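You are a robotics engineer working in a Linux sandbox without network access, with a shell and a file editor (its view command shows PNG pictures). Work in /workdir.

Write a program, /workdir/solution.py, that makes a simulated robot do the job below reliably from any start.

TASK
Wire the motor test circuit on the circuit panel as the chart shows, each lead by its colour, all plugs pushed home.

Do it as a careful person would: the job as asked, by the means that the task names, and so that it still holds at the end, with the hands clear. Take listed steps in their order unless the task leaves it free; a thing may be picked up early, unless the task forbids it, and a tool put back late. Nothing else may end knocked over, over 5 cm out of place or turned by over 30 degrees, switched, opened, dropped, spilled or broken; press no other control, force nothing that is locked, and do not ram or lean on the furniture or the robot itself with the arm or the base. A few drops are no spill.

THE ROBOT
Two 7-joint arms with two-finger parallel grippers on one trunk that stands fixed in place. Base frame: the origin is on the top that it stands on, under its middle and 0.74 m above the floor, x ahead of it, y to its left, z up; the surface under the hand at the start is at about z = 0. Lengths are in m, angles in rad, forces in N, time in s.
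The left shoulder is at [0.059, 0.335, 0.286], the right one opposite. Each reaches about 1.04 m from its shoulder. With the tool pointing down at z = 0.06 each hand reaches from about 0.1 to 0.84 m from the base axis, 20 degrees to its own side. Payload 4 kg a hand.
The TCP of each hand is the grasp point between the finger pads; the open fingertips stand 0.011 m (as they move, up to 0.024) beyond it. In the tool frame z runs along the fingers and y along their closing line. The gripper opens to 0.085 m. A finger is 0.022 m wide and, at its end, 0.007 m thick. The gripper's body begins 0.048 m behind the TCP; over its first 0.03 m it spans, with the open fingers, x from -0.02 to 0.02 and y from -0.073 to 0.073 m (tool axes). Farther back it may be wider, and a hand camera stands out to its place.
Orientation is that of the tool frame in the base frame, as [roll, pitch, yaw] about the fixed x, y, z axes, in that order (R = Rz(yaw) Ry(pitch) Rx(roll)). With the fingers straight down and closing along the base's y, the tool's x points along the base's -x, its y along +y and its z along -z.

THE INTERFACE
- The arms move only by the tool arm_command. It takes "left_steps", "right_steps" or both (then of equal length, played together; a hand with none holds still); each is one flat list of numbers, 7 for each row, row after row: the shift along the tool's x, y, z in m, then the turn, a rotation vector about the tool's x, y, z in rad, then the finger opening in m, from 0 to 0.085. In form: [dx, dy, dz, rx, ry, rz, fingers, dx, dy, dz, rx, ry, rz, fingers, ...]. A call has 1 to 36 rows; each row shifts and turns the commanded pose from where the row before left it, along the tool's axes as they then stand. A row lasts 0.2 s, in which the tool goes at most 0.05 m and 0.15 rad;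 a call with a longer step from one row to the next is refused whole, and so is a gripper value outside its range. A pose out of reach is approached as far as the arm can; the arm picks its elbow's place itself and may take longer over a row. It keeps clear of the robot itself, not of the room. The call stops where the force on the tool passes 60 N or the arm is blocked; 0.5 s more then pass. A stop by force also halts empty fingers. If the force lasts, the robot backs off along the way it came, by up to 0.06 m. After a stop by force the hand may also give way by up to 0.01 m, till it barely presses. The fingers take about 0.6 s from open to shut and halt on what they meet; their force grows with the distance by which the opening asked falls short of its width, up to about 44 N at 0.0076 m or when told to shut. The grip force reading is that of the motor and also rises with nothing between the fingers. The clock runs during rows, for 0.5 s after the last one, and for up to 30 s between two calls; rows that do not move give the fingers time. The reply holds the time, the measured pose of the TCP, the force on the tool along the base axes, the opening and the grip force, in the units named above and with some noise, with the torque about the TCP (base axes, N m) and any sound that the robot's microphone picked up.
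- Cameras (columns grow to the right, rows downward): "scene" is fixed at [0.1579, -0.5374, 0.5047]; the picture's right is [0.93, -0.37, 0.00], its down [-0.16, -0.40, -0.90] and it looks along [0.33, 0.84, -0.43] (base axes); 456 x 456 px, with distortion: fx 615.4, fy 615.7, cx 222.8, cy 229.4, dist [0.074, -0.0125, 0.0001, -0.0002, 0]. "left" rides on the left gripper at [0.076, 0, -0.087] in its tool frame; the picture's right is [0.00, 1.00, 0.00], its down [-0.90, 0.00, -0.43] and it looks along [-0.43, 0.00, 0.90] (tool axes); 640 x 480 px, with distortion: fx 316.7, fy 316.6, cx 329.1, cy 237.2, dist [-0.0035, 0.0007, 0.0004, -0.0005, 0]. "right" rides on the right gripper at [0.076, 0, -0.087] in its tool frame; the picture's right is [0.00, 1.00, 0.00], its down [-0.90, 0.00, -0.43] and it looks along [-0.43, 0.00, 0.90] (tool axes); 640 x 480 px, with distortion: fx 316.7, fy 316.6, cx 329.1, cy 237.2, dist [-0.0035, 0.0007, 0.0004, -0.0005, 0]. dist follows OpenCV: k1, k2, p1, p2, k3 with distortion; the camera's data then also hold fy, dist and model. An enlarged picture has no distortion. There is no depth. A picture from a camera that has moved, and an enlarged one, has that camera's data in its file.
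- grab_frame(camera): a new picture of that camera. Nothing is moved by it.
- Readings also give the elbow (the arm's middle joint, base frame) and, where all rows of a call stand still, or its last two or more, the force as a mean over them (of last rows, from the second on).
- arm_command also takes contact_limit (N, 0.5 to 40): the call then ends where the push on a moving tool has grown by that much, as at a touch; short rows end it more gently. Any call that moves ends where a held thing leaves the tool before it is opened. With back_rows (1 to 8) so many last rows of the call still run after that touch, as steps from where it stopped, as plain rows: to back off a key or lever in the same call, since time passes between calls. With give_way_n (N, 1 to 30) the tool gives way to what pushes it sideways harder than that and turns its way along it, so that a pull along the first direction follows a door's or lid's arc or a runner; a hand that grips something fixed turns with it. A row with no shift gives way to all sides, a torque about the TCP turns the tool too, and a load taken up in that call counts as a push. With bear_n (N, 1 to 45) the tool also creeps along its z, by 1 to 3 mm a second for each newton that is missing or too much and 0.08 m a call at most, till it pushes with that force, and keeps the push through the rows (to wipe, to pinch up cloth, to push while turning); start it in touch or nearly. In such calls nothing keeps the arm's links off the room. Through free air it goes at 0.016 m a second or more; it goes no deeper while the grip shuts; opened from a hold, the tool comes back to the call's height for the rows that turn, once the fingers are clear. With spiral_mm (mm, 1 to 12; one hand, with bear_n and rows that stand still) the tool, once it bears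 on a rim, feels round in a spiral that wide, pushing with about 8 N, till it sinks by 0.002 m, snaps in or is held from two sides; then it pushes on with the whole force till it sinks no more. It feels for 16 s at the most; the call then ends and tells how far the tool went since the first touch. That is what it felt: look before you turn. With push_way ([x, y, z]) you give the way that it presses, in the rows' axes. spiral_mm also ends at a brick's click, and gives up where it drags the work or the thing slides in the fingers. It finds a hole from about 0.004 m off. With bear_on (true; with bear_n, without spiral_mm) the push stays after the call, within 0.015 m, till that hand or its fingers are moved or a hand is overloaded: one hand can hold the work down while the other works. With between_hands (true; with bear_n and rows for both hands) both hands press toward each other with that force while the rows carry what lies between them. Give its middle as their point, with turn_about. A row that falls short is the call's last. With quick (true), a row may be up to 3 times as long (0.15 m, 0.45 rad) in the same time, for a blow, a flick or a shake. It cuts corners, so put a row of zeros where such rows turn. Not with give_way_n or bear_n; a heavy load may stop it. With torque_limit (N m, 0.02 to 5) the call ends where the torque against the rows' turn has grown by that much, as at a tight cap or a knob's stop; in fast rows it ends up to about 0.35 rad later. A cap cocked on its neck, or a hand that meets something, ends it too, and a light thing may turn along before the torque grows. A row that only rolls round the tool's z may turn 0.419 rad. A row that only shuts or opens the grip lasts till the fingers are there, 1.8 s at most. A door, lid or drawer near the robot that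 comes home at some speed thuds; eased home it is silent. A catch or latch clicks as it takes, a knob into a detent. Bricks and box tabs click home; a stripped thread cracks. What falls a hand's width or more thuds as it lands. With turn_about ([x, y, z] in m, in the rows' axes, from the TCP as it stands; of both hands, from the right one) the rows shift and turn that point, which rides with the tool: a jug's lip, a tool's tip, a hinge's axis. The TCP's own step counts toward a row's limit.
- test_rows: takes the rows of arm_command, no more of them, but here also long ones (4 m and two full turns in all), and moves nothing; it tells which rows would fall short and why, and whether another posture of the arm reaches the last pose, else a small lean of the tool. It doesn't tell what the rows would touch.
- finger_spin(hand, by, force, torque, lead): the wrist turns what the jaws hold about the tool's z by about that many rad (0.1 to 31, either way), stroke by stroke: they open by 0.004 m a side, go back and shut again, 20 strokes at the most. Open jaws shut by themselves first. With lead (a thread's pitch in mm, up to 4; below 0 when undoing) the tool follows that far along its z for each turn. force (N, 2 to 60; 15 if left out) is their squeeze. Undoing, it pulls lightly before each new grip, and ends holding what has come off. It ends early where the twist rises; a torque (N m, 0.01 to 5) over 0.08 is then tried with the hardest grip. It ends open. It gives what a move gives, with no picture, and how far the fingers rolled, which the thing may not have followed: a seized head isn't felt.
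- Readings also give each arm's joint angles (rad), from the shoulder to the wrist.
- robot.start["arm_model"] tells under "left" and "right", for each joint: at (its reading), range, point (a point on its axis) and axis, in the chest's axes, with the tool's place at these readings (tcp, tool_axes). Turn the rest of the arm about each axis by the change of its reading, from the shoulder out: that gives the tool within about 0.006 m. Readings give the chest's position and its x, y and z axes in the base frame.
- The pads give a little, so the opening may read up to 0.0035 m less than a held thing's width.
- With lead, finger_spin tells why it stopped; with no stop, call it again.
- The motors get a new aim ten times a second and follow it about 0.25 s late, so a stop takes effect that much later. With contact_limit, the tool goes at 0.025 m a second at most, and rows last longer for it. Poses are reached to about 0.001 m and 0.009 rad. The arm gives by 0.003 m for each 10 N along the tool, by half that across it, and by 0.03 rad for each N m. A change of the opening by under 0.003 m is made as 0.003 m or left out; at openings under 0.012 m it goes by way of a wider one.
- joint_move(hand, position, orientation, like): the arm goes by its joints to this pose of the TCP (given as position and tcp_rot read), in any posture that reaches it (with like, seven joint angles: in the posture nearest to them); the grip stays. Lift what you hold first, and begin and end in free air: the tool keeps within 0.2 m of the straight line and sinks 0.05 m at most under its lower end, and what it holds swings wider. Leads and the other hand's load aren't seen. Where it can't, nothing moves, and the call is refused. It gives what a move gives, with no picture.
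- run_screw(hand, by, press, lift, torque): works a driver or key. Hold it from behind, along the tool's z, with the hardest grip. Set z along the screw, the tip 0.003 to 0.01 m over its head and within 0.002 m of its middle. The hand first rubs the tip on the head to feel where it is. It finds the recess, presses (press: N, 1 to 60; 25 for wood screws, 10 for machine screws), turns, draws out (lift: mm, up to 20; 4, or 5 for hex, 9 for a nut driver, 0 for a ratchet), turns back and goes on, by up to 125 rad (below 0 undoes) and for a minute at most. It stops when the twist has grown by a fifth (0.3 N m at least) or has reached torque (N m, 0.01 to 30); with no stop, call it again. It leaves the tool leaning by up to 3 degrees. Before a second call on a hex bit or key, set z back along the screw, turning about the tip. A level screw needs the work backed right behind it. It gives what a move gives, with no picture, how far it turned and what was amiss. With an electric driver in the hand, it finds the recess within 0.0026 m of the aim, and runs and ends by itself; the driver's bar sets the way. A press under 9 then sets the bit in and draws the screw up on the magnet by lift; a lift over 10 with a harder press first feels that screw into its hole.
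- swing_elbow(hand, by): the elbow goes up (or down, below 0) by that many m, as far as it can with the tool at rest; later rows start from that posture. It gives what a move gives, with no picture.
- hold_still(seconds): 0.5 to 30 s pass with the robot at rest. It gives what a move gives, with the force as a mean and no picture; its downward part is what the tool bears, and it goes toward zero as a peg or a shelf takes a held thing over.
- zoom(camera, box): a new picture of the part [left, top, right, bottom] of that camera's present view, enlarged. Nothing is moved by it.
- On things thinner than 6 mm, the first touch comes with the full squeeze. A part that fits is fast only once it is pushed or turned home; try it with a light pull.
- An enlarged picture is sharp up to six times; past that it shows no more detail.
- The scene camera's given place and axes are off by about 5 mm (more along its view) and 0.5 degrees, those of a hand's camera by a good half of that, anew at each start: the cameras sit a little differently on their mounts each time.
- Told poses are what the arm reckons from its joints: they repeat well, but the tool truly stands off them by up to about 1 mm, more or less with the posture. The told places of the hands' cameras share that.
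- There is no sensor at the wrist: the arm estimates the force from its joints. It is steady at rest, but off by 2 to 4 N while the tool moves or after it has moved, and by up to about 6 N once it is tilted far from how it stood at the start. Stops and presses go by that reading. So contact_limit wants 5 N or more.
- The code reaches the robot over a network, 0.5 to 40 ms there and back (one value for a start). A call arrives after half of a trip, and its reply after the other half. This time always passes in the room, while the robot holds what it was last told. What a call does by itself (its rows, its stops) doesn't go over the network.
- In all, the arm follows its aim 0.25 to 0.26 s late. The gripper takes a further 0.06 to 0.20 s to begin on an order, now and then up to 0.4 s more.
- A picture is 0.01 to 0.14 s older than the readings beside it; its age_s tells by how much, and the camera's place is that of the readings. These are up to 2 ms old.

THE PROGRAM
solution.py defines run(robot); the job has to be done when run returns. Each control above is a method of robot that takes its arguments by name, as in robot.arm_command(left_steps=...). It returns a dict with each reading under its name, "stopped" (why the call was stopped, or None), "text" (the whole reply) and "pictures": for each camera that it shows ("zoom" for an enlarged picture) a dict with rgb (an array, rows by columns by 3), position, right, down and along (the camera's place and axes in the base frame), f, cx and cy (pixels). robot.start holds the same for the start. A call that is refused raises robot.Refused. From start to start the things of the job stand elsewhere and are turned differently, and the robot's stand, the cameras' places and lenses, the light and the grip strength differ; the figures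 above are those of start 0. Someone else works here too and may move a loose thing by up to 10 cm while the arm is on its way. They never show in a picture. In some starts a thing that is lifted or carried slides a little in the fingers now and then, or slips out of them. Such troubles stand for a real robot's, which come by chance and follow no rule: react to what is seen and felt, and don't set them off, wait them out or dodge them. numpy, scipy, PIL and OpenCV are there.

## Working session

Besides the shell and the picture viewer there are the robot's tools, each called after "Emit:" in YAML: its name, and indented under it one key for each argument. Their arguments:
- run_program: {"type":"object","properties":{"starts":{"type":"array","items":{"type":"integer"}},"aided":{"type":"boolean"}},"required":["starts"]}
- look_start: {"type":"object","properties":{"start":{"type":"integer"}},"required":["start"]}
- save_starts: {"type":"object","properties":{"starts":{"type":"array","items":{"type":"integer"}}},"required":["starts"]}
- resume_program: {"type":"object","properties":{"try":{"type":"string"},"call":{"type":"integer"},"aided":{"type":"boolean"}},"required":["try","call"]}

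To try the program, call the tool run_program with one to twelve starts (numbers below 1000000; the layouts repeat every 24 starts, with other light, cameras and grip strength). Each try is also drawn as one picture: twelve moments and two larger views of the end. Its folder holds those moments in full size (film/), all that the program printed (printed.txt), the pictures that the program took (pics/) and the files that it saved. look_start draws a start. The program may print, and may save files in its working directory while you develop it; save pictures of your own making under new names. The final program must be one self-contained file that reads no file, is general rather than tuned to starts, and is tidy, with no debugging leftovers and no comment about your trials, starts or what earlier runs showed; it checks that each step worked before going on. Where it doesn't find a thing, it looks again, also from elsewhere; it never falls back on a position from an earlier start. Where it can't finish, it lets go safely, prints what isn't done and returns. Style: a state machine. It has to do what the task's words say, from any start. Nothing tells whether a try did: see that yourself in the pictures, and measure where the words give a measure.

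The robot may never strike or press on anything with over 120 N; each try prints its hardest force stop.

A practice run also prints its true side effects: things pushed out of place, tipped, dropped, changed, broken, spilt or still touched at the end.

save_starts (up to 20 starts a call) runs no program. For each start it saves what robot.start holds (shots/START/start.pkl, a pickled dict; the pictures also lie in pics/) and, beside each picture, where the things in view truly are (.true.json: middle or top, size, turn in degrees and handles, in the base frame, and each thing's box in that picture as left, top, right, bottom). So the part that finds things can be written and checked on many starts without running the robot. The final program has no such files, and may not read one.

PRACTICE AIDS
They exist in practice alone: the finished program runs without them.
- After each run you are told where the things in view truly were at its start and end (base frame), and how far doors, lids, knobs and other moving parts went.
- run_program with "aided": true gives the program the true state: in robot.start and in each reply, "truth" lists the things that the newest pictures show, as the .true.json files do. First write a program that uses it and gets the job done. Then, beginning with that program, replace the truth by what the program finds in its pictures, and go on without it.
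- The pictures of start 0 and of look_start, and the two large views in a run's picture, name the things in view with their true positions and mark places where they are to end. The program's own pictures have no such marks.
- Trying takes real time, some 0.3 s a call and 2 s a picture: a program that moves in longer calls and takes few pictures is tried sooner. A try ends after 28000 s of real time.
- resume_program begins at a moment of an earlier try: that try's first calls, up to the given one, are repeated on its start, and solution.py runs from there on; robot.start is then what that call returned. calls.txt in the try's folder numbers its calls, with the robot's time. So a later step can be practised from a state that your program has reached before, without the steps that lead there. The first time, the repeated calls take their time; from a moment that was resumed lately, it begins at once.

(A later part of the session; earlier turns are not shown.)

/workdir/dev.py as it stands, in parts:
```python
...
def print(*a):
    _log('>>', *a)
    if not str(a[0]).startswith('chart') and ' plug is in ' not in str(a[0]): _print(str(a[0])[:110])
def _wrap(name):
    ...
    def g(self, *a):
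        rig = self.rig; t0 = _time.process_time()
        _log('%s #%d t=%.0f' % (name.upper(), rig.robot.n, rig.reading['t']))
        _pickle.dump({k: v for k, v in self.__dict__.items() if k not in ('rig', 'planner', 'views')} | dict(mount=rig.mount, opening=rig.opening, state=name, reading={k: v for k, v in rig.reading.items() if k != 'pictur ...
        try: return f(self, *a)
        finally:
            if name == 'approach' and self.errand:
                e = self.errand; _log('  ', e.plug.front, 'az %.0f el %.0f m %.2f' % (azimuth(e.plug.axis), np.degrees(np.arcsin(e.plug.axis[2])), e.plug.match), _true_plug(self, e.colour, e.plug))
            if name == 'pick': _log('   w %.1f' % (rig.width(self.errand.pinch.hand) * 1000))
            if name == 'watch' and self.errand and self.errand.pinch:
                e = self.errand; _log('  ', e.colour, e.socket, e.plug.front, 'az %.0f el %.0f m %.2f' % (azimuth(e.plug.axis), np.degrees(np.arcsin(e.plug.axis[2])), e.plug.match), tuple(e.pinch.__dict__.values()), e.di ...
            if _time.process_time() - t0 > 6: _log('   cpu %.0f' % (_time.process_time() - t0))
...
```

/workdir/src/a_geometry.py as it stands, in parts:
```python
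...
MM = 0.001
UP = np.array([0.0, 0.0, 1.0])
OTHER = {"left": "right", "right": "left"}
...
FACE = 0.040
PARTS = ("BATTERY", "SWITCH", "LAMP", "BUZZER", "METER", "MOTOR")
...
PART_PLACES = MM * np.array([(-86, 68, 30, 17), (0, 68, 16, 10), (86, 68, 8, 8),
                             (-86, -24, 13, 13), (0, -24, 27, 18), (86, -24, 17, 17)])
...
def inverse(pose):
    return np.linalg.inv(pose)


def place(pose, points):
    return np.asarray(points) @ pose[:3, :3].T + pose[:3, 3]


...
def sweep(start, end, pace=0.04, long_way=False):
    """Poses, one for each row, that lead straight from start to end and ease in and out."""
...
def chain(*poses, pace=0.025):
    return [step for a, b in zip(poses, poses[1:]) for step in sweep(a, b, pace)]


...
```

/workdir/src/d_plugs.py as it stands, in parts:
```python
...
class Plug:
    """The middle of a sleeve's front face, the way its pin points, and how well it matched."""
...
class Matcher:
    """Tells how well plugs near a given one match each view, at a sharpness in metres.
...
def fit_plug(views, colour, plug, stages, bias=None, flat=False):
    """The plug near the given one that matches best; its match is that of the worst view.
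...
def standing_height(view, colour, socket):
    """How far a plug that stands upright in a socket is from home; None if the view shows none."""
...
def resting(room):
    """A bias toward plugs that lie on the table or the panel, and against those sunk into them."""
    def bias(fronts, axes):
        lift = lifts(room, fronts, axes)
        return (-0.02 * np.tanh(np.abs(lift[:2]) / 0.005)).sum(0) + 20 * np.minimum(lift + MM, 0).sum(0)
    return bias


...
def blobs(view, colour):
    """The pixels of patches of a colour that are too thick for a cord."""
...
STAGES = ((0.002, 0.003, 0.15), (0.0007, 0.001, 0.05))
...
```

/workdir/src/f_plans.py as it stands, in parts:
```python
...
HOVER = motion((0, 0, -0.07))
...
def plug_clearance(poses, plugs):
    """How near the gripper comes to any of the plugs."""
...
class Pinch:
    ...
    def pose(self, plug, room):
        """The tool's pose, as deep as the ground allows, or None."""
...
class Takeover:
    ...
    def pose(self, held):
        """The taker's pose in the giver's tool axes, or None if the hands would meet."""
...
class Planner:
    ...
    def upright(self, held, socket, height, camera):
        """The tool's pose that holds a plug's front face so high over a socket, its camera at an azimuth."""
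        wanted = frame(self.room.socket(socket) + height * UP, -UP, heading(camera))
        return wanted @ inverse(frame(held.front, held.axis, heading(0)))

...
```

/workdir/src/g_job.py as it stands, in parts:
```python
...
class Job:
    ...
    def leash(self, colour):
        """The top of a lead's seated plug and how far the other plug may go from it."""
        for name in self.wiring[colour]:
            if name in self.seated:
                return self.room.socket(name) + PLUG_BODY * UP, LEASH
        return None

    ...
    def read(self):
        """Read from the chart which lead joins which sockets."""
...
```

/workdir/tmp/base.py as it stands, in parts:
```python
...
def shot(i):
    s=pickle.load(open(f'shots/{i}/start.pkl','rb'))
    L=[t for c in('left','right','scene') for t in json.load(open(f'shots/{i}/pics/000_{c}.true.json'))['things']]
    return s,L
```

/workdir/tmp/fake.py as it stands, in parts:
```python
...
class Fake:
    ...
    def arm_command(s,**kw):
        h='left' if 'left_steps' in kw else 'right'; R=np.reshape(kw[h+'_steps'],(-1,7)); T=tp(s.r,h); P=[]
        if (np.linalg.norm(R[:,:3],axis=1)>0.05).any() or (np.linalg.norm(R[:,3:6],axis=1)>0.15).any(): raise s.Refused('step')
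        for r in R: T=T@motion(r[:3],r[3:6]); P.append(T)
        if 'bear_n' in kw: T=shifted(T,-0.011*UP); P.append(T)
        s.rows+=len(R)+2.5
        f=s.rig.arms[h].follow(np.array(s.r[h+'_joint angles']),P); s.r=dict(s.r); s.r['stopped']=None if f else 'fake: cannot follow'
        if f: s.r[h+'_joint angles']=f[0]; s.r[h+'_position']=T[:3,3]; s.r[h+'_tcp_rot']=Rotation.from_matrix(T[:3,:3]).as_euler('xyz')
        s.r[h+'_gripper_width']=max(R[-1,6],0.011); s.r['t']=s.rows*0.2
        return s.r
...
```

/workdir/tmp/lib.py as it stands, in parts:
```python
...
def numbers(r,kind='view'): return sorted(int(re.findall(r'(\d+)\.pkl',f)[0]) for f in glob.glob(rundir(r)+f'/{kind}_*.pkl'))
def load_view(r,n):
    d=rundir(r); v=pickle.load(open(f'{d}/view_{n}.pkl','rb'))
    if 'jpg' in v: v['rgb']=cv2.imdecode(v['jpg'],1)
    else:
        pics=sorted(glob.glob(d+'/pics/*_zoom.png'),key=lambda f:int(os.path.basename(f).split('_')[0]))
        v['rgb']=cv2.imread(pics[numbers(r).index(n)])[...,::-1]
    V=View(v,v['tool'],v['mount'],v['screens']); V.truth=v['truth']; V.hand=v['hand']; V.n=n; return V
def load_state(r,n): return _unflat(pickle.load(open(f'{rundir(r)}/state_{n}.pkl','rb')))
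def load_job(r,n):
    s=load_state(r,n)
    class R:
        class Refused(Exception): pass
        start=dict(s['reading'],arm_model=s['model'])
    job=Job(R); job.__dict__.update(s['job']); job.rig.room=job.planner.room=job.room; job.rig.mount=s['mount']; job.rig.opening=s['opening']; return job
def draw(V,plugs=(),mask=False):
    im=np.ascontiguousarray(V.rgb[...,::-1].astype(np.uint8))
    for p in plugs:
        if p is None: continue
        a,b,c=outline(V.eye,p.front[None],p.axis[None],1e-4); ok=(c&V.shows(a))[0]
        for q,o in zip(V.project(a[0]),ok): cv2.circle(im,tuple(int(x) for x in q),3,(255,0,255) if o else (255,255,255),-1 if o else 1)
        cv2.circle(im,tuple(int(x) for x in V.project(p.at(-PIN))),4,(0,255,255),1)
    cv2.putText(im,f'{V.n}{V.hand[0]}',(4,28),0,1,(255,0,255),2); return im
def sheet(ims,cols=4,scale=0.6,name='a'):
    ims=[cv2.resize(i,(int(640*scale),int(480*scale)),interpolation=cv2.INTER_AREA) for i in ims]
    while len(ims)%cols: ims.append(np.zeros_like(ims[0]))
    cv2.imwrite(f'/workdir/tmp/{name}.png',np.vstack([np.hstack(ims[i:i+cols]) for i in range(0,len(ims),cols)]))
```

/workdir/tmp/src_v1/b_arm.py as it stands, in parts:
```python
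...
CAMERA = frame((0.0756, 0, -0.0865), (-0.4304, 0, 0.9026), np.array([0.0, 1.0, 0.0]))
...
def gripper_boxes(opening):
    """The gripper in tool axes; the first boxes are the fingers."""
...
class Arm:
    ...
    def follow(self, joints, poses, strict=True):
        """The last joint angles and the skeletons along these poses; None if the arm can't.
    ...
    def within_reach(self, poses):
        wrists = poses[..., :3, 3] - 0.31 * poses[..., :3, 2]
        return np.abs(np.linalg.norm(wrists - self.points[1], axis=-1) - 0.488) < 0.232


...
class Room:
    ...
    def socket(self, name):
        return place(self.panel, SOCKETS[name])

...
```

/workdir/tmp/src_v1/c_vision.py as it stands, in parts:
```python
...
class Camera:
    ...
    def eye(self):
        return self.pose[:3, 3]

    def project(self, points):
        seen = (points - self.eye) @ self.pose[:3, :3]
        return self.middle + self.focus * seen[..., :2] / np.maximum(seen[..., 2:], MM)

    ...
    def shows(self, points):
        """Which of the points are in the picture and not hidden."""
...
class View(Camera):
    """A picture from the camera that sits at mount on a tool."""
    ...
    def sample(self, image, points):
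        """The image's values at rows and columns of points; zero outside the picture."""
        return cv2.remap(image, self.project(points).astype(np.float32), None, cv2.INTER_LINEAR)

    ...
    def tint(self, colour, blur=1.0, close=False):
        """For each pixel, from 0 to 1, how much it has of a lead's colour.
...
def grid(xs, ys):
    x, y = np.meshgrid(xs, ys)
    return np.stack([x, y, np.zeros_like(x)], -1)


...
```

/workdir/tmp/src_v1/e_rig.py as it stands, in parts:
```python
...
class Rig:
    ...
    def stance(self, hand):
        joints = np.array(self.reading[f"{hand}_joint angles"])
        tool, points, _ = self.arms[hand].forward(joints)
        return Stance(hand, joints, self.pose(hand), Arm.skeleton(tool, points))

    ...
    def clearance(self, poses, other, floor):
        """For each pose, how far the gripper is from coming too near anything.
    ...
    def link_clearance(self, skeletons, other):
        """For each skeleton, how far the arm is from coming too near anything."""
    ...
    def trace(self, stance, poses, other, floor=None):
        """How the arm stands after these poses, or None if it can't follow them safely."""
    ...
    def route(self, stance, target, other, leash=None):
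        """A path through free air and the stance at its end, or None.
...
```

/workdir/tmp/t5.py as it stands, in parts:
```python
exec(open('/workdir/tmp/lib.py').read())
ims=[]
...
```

View /workdir/tmp/a.png

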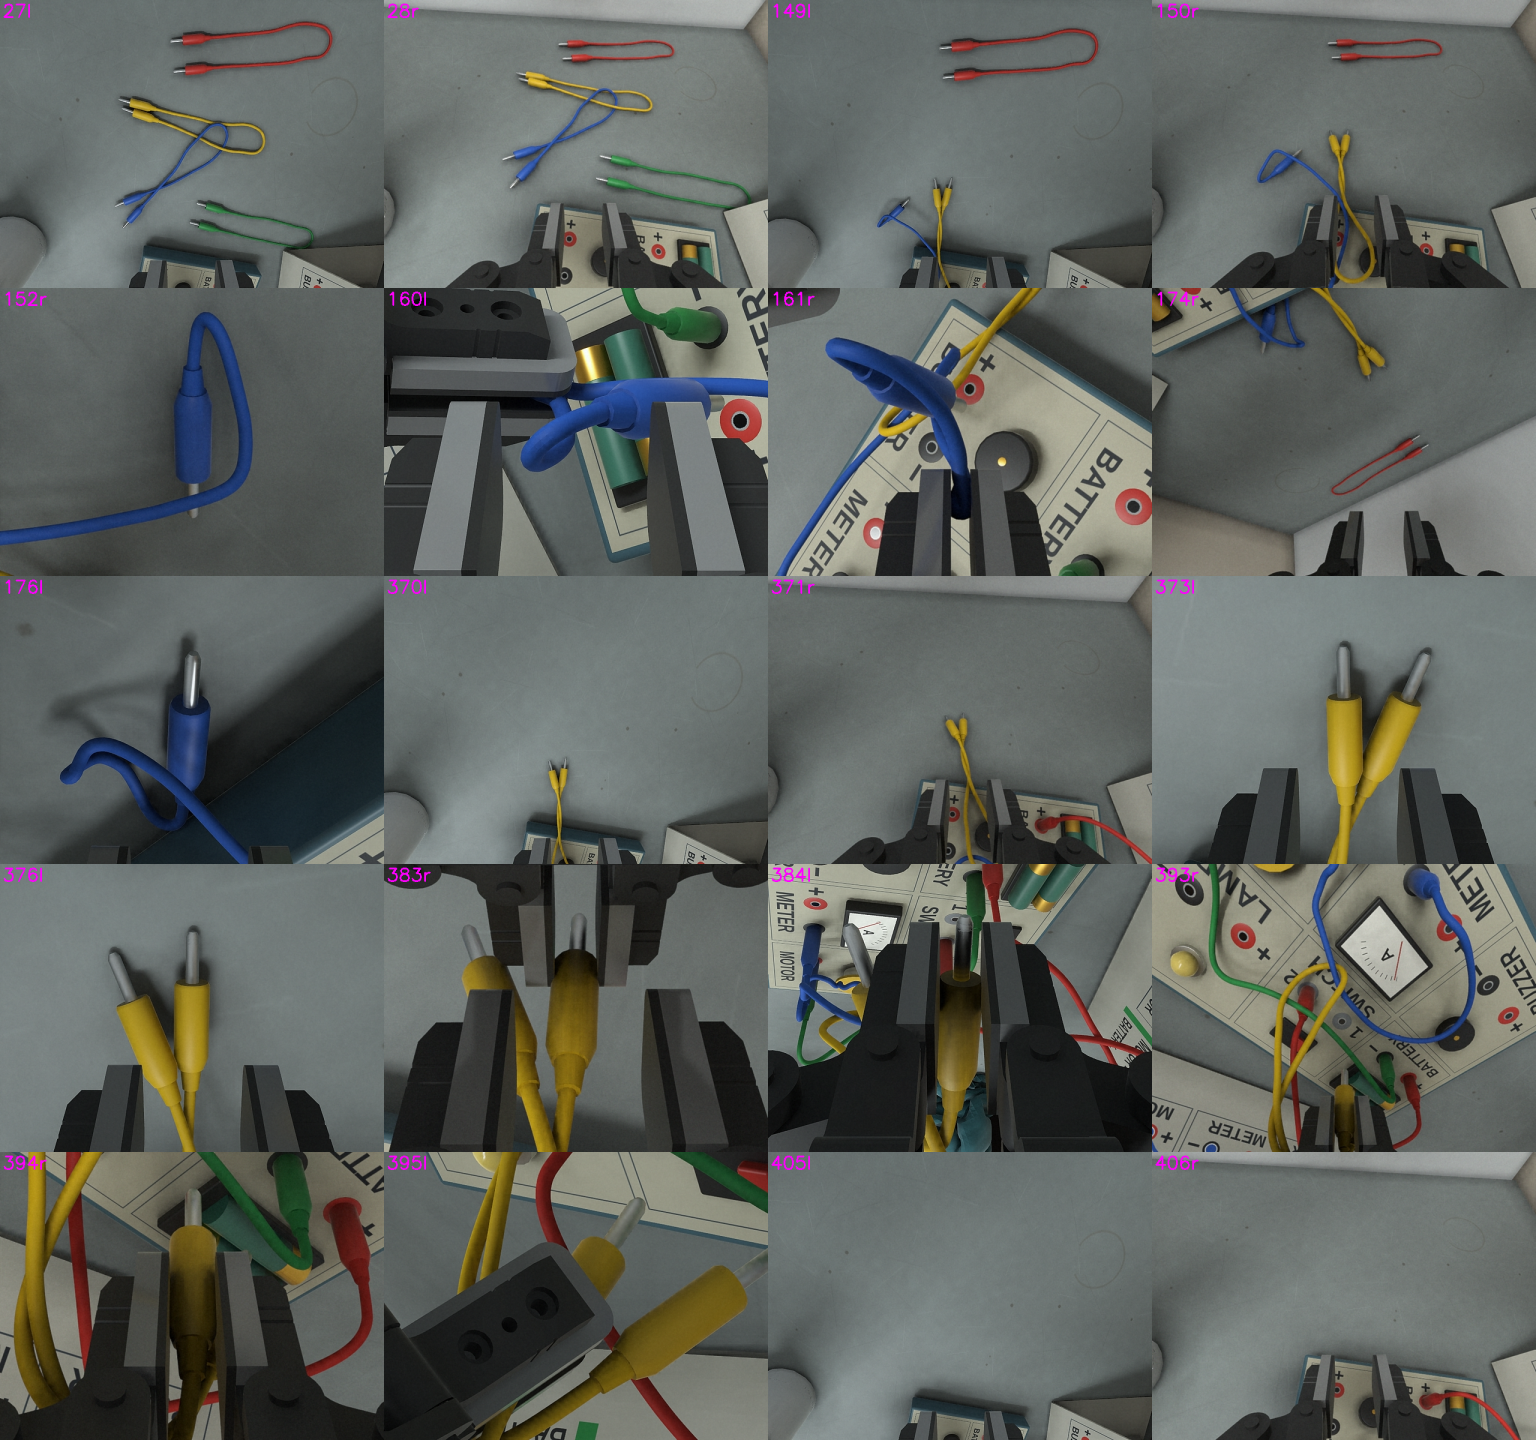

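```bash
cd /workdir; export OMP_NUM_THREADS=1; cat > tmp/t10.py <<'E'
exec(open('/workdir/tmp/lib.py').read())
ims=[]
for i in range(24):
    s=pickle.load(open(f'shots/{i}/start.pkl','rb')); L=[t for f in glob.glob(f'shots/{i}/pics/*.true.json') for t in (lambda j:j if isinstance(j,list) else j.get('things',j))(json.load(open(f)))]
    P=np.array([t['centre'] for t in L if 'plug' in t['name'] or 'lead' in t['name']]); c=(P.min(0)+P.max(0))/2
    G=grid(np.arange(0.26,-0.26,-0.0016),np.arange(0.24,-0.24,-0.0016))[...,[1,0,2]]+(c[0]+0.02,c[1],0.003)
    out=np.zeros(G.shape,np.uint8); 
    for h in('right','left'):
        p=s['pictures'][h]; T=np.eye(4); T[:3]=np.column_stack([p['right'],p['down'],p['along'],p['position']])
        V=View(p,T,np.eye(4),[(T@inverse(CAMERA),gripper_boxes(0.085))]); m=V.shows(G); out[m]=V.sample(V.rgb,G)[m]
    out=np.ascontiguousarray(np.clip(out[...,::-1]*1.3,0,255).astype(np.uint8)); cv2.putText(out,str(i),(4,20),0,0.7,(255,0,255),2); ims.append(out)
cv2.imwrite('tmp/a.png',np.vstack([np.hstack(ims[i:i+6]) for i in range(0,24,6)]))
E
python tmp/t10.py
```

```text
(no output)
```

View /workdir/tmp/a.png

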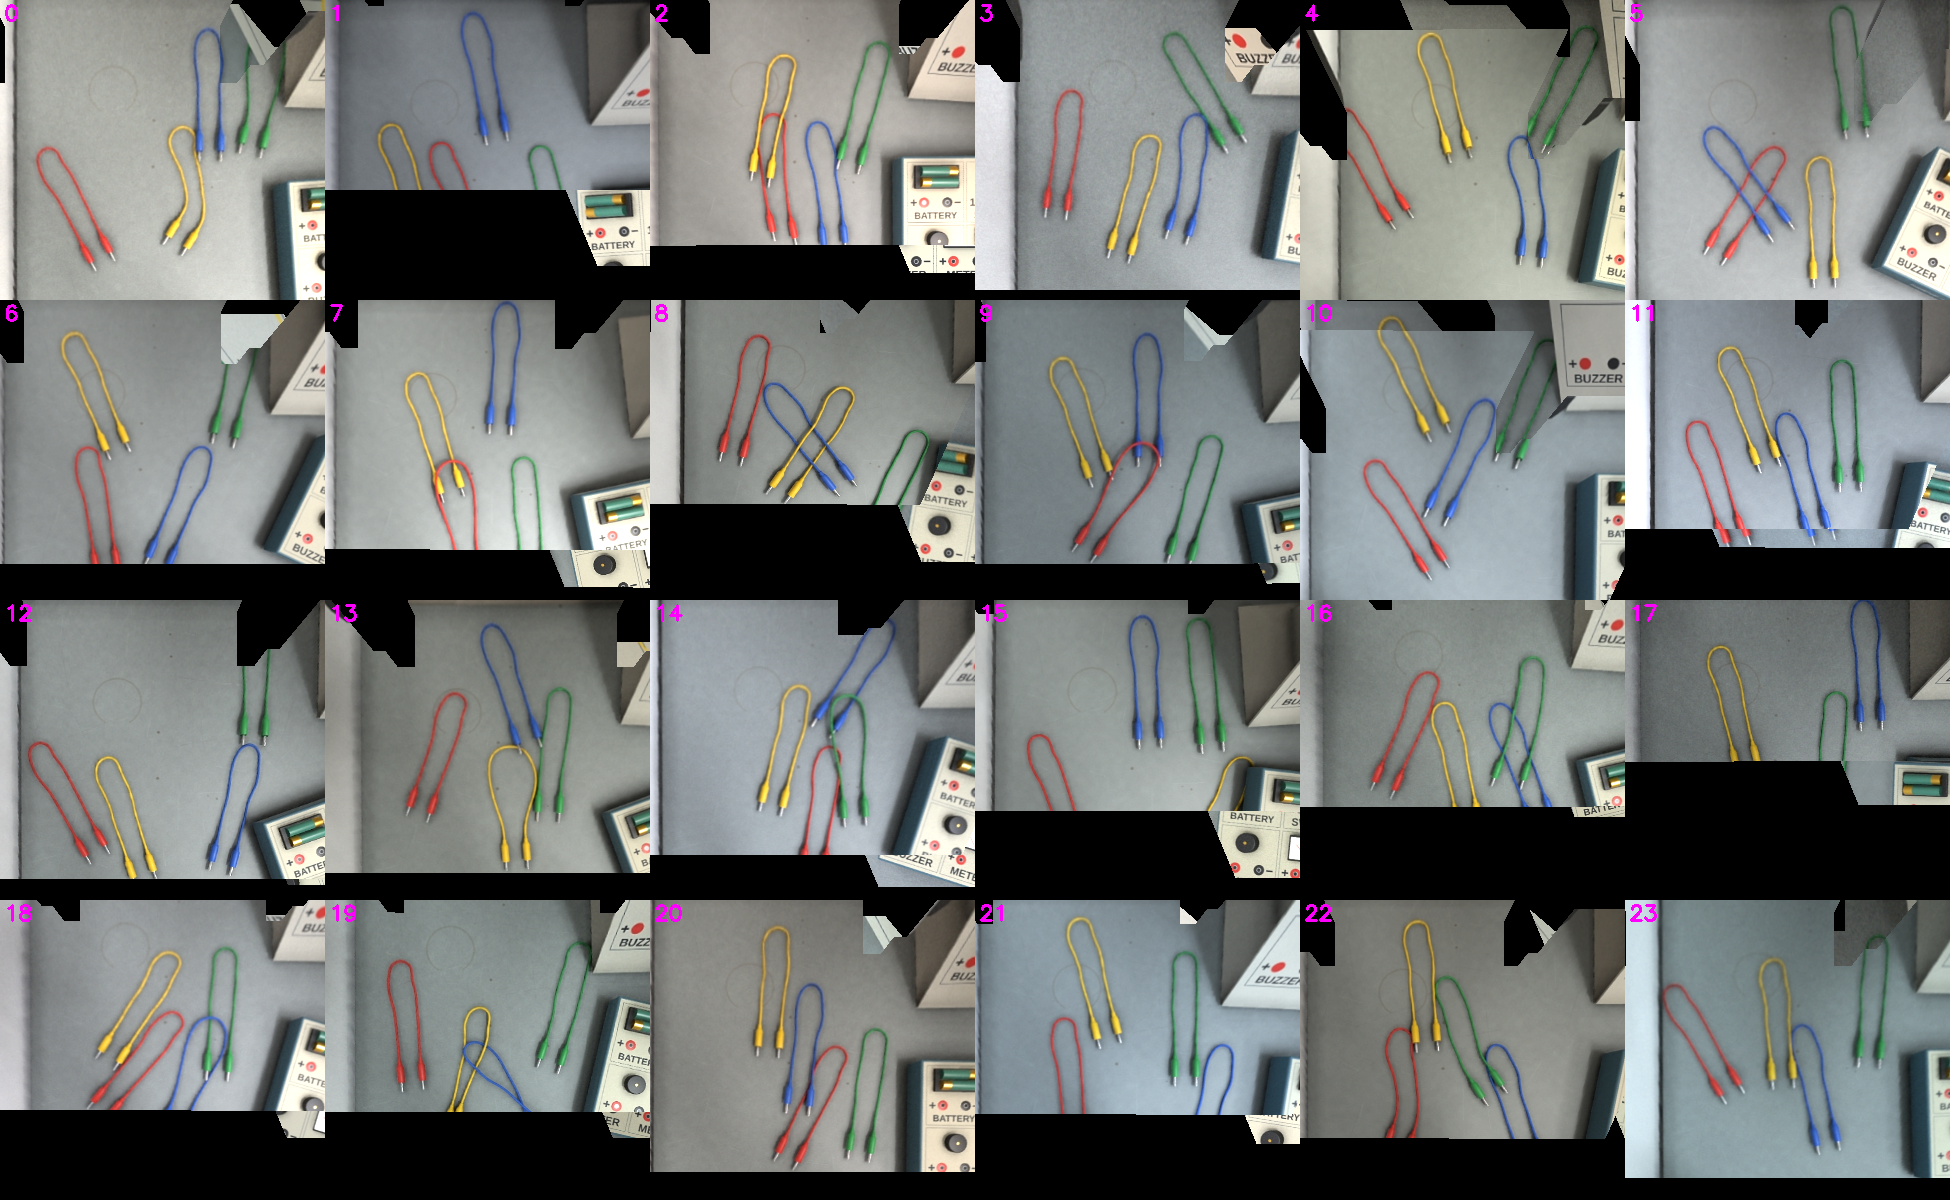

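```bash
cd /workdir; export OMP_NUM_THREADS=1; cat > tmp/t11.py <<'E'
exec(open('/workdir/tmp/lib.py').read())
ims=[]; r='013:9'
for st,n in ((198,200),(221,223),(335,337)):
    job=load_job(r,st); N=numbers(r); V=[load_view(r,k) for k in [n]+[k for k in N if k<=st][-3:]]; V=[V[0]]+[v for v in V[1:] if v.focus<700][-2:]
    e=job.errand.plug; p=fit_plug(V,'blue',e,STAGES,resting(job.room)); M=Matcher(V,'blue',p,0.0007)
    print(st,[v.n for v in V],p.match,M(p.front[None],p.axis[None]).ravel(),(p.front-e.front)*1000,len(blobs(V[0],'blue')))
    v=V[0]; ims.append(draw(v,[p])); sm=cv2.GaussianBlur(v.rgb,(0,0),1.5); h,s,val=cv2.split(cv2.cvtColor(sm,cv2.COLOR_RGB2HSV))
    print([(int(h[y,x]),round(float(s[y,x]),2),int(val[y,x])) for x,y in ((320,240),(240,280),(380,330),(200,300))])
    t=v.tint('blue',close=True); v.rgb=np.dstack([t*255]*3); ims.append(draw(v,[e]))
for r,ns in (('013:5',(432,433,434,435,436,437,441,442,443)),('013:9',(420,421,427))):
    job=load_job(r,numbers(r,'state')[-1])
    for n in ns:
        if n not in numbers(r): continue
        v=load_view(r,n); name=min(job.seated,key=lambda s:np.linalg.norm(v.project(job.room.socket(s)+0.01*UP)-(320,240))); S=job.room.socket(name)
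        if v.focus<900: continue
        h=standing_height(v,job.seated[name],S); print(n,name,h); ims.append(draw(v,[Plug(S+(h or 0)*UP,-UP)]))
sheet(ims,4,0.6)
E
python tmp/t11.py
```

```text
198 [200, 196, 197] 0.32628182537025874 [0.555 0.416 0.389] [-0.382  0.754 -1.672] 1
[(222, 0.7, 122), (205, 0.48, 37), (196, 0.35, 33), (202, 0.4, 40)]
221 [223, 220, 221] 0.4698125503565136 [0.589 0.417 0.449] [1.026 0.317 0.007] 1
[(221, 0.71, 122), (202, 0.4, 43), (196, 0.37, 27), (200, 0.4, 76)]
335 [337, 334, 335] 0.37497109472751616 [0.6   0.562 0.404] [-0.626  0.54   0.643] 1
[(222, 0.71, 117), (205, 0.47, 33), (193, 0.34, 31), (201, 0.43, 39)]
432 MOTOR - 0.001
433 METER - 0.0015
434 MOTOR + 0.006500000000000001
435 BATTERY + -0.001
436 SWITCH 2 0.002
442 BATTERY - 0.001
443 MOTOR + 0.003
420 MOTOR + 0.0045000000000000005
427 MOTOR + 0.0034999999999999996
```

View /workdir/tmp/a.png

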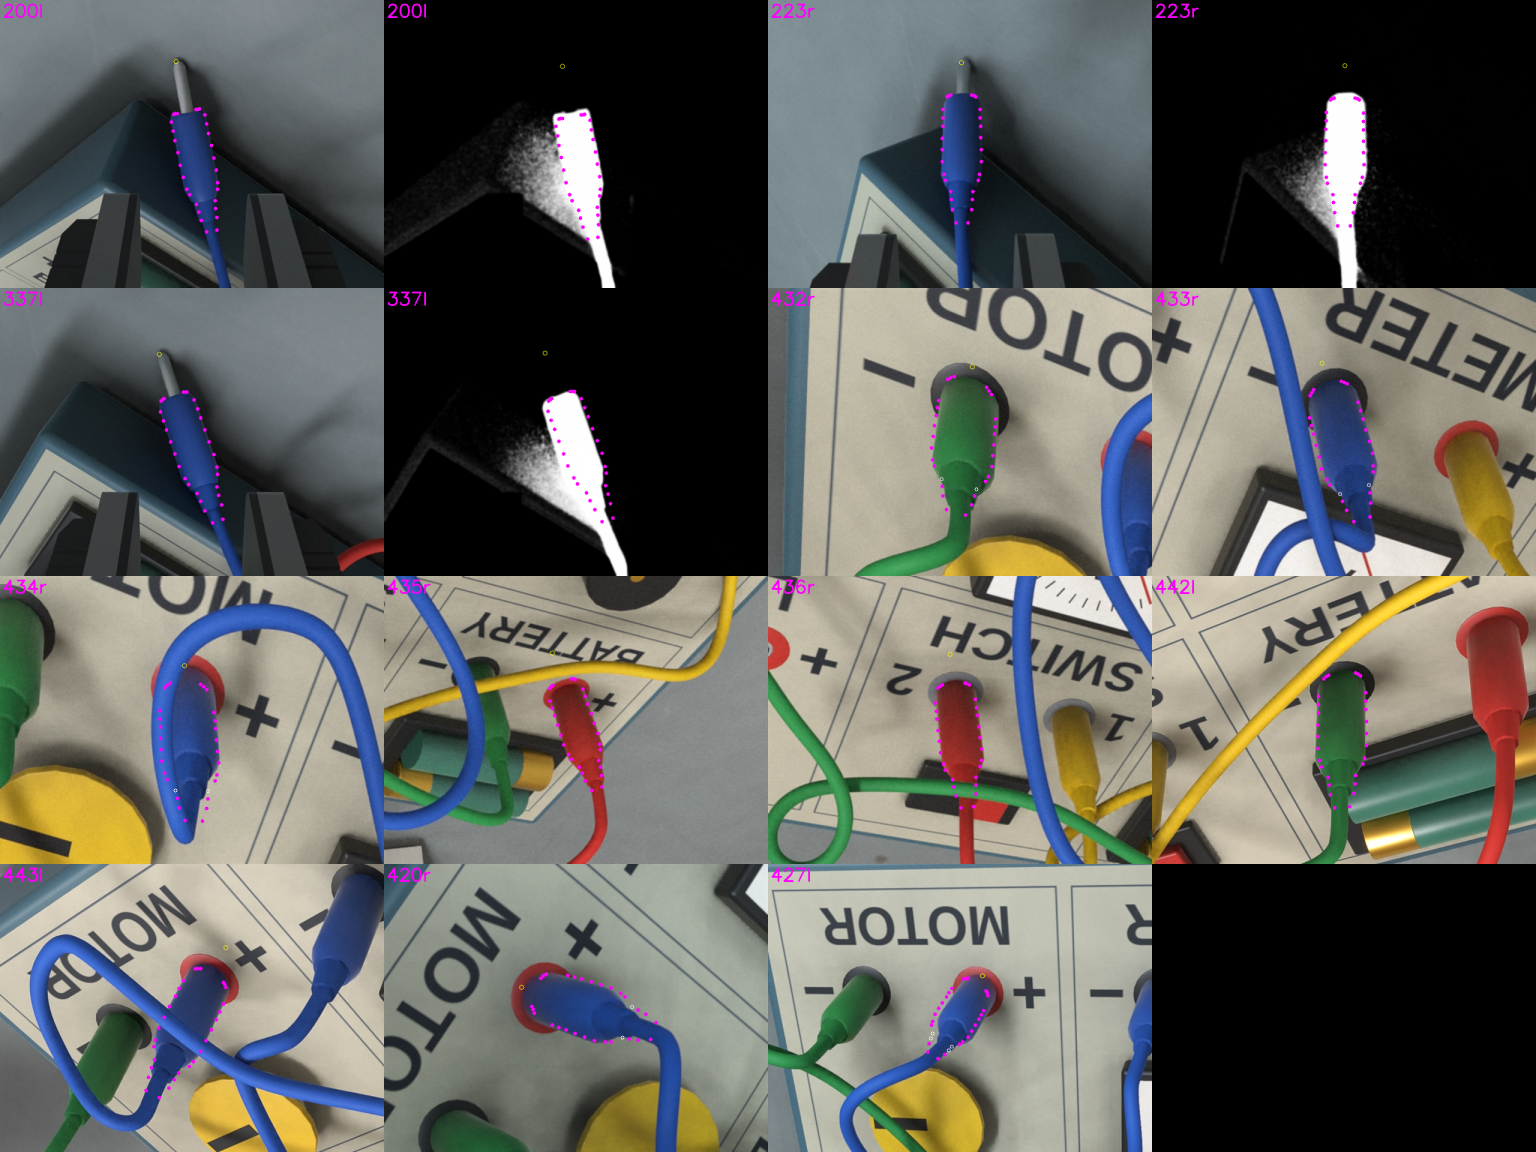

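```bash
cd /workdir; export OMP_NUM_THREADS=1; cat > tmp/t12.py <<'E'
exec(open('/workdir/tmp/lib.py').read())
for a in sys.argv[1:]:
    r,st=a.split('@'); job=load_job(r,int(st)); rig=job.rig; P=job.planner; e=job.errand; h=job.holder; s=rig.stance(h); o=rig.stance(OTHER[h])
    print(a,h,e.socket,job.room.socket(e.socket),'joints',s.joints,'pose',s.pose[:3,3],'other',o.pose[:3,3],'held',job.held.front,job.held.axis)
    for cam in range(0,360,30):
        top,home=(P.upright(job.held,e.socket,x,cam) for x in (0.075,0)); out=[]
        out.append('reach %d'%rig.arms[h].within_reach(home)); out.append('plugs %.3f'%plug_clearance([home],job.standing)); out.append('clear %.3f %.3f'%tuple(rig.clearance([top,home],None,None)))
        for lw in (False,True):
            f=rig.arms[h].follow(s.joints,sweep(s.pose,top,0.04,lw),strict=False)
            out.append('-' if not f else 'q %s lc %.3f/%.3f'%(f[0].round(1),rig.link_clearance(f[1][-1:],None)[0],rig.link_clearance(f[1][-1:],o)[0]))
        for oo in (o,None):
            f=rig.route(s,top,oo,job.leash(e.colour)); out.append('route %d%d'%(bool(f),bool(f and rig.trace(f[1],chain(top,home,home@HOVER),oo))))
        print('  ',cam,*out)
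print(rig.arms['right'].low,rig.arms['right'].high)
E
python tmp/t12.py 013:5@147 013:19@138; sed -n 141,149p runs/013_start19/calls.txt; python - <<'E'
exec(open('/workdir/tmp/lib.py').read())
for n in (141,146):
    s=load_state('013:19',n); print(n,s['job']['holder'],[(s['reading'][h+'_position'],s['reading'][h+'_tcp_rot']) for h in OTHER])
E
```

```text
013:5@147 right MOTOR - [ 0.15  -0.166  0.04 ] joints [ 0.805  0.464  0.389  2.166 -1.583  0.894  2.4  ] pose [0.36  0.072 0.192] other [0.36  0.131 0.257] held [0.003 0.    0.037] [0.258 0.    0.966]
   0 reach 0 plugs 0.063 clear 0.055 0.003 q [ 1.4  0.1  0.7  2.4 -0.3  0.9 -0.4] lc 0.127/0.127 - route 10 route 10
   30 reach 1 plugs 0.062 clear 0.066 -0.002 q [ 1.5  0.2  0.7  2.3 -0.2  0.9 -0.1] lc 0.136/0.136 - route 10 route 10
   60 reach 1 plugs 0.055 clear 0.066 -0.002 q [ 1.6  0.2  0.6  2.3 -0.1  0.9  0.2] lc 0.123/0.123 - route 10 route 10
   90 reach 1 plugs 0.067 clear 0.067 -0.001 q [1.7 0.2 0.6 2.3 0.  0.9 0.4] lc 0.080/0.080 - route 10 route 10
   120 reach 1 plugs 0.063 clear 0.046 -0.002 q [1.8 0.1 0.5 2.4 0.2 0.8 0.7] lc 0.046/0.046 - route 10 route 10
   150 reach 0 plugs 0.072 clear 0.043 0.005 - - route 00 route 00
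   180 reach 0 plugs 0.082 clear 0.031 0.004 - - route 00 route 00
   210 reach 0 plugs 0.096 clear -0.014 -0.014 - - route 00 route 00
   240 reach 0 plugs 0.104 clear -0.023 -0.023 - - route 00 route 00
   270 reach 0 plugs 0.098 clear -0.020 -0.020 - - route 00 route 00
   300 reach 0 plugs 0.086 clear 0.030 -0.002 - - route 00 route 00
   330 reach 0 plugs 0.075 clear 0.042 0.003 - - route 00 route 00
013:19@138 left MOTOR + [0.252 0.115 0.04 ] joints [-0.93   0.653 -0.691  1.67   0.009  1.407  2.527] pose [0.376 0.404 0.198] other [0.409 0.324 0.223] held [0.006 0.    0.037] [ 0.334 -0.     0.942]
   0 reach 1 plugs 0.004 clear 0.067 0.002 q [ 0.4  0.4 -0.3  2.  -0.1  1.  -0.6] lc 0.048/0.010 - route 10 route 11
   30 reach 1 plugs 0.008 clear 0.066 -0.002 q [ 0.3  0.3 -0.2  2.1 -0.3  0.9 -0.9] lc 0.072/0.059 - route 10 route 10
   60 reach 1 plugs 0.016 clear 0.066 -0.002 - q [ 0.2  0.2 -0.2  2.3 -0.5  0.7 -1.2] lc 0.107/0.084 route 10 route 10
   90 reach 0 plugs 0.016 clear 0.068 -0.001 - q [ 0.2  0.1 -0.3  2.4 -0.6  0.5 -1.6] lc 0.147/0.112 route 10 route 10
   120 reach 0 plugs 0.009 clear 0.070 0.001 - - route 00 route 00
   150 reach 0 plugs 0.004 clear 0.070 0.006 - - route 00 route 00
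   180 reach 0 plugs 0.003 clear 0.071 0.002 q [ 0.3  0.3 -1.   2.4  0.9  0.7  1.1] lc 0.087/0.087 - route 00 route 00
   210 reach 1 plugs 0.006 clear 0.068 -0.001 q [ 0.5  0.4 -0.9  2.2  0.8  1.   0.7] lc 0.078/0.078 - route 00 route 00
   240 reach 1 plugs 0.011 clear 0.067 -0.002 q [ 0.6  0.4 -0.7  2.1  0.6  1.1  0.4] lc 0.087/0.030 - route 00 route 10
   270 reach 1 plugs 0.012 clear 0.066 -0.003 q [ 0.6  0.5 -0.6  2.   0.4  1.1  0.1] lc 0.073/-0.024 - route 00 route 10
   300 reach 1 plugs 0.006 clear 0.067 0.001 q [ 0.6  0.5 -0.4  1.9  0.2  1.1 -0.1] lc 0.063/-0.047 - route 00 route 11
   330 reach 1 plugs 0.003 clear 0.067 0.005 q [ 0.5  0.5 -0.3  1.9  0.1  1.1 -0.3] lc 0.050/-0.024 - route 00 route 11
[-3.054 -2.199 -3.054  0.035 -3.054 -2.042 -3.054] [3.054 2.199 3.054 2.531 3.054 2.042 3.054]
141 263.3 s arm_command
142 271.2 s arm_command
143 272.5 s arm_command
144 274.2 s arm_command
145 275.5 s arm_command
146 278.1 s arm_command
147 280.3 s arm_command
148 286.9 s arm_command
149 287.0 s zoom
141 left [([0.3758, 0.4038, 0.1985], [-3.055, -0.59, -2.305]), ([0.4311, 0.2999, 0.2451], [2.286, 0.49, -2.012])]
146 None [([0.3303, 0.3839, 0.1598], [3.14, -0.358, 1.569]), ([0.4309, 0.3001, 0.2451], [2.285, 0.49, -2.013])]
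```

```bash
cd /workdir; export OMP_NUM_THREADS=1; cat > tmp/t13.py <<'E'
exec(open('/workdir/tmp/lib.py').read())
r='013:9'; job=load_job(r,17); V=[load_view(r,n) for n in numbers(r)[2:8]]; P=job.room.panel
for v in V: v.pose=v.tool@job.rig.mount[v.hand]
rows=[]
for name,(x,y,a,b) in zip(PARTS,PART_PLACES):
    G=grid(np.arange(-0.036,0.036,0.0003),np.arange(0.024,-0.024,-0.0003))+(x,y,FACE); row=[]
    for h in (0,4,7,10,13,16,19):
        I=np.array([v.sample(v.rgb,place(P,G+h*MM*UP)) for v in V if v.shows(place(P,G[::20,::20])).all()])
        im=np.ascontiguousarray(I.mean(0)[...,::-1].astype(np.uint8)); cv2.putText(im,str(h),(2,14),0,0.5,(255,0,255),1)
        cv2.rectangle(im,(int((0.036-a)/0.0003),int((0.024-b)/0.0003)),(int((0.036+a)/0.0003),int((0.024+b)/0.0003)),(255,0,255),1); row.append(im)
    rows.append(np.hstack(row))
cv2.imwrite('tmp/a.png',np.vstack(rows))
E
python tmp/t13.py
```

```text
(no output)
```

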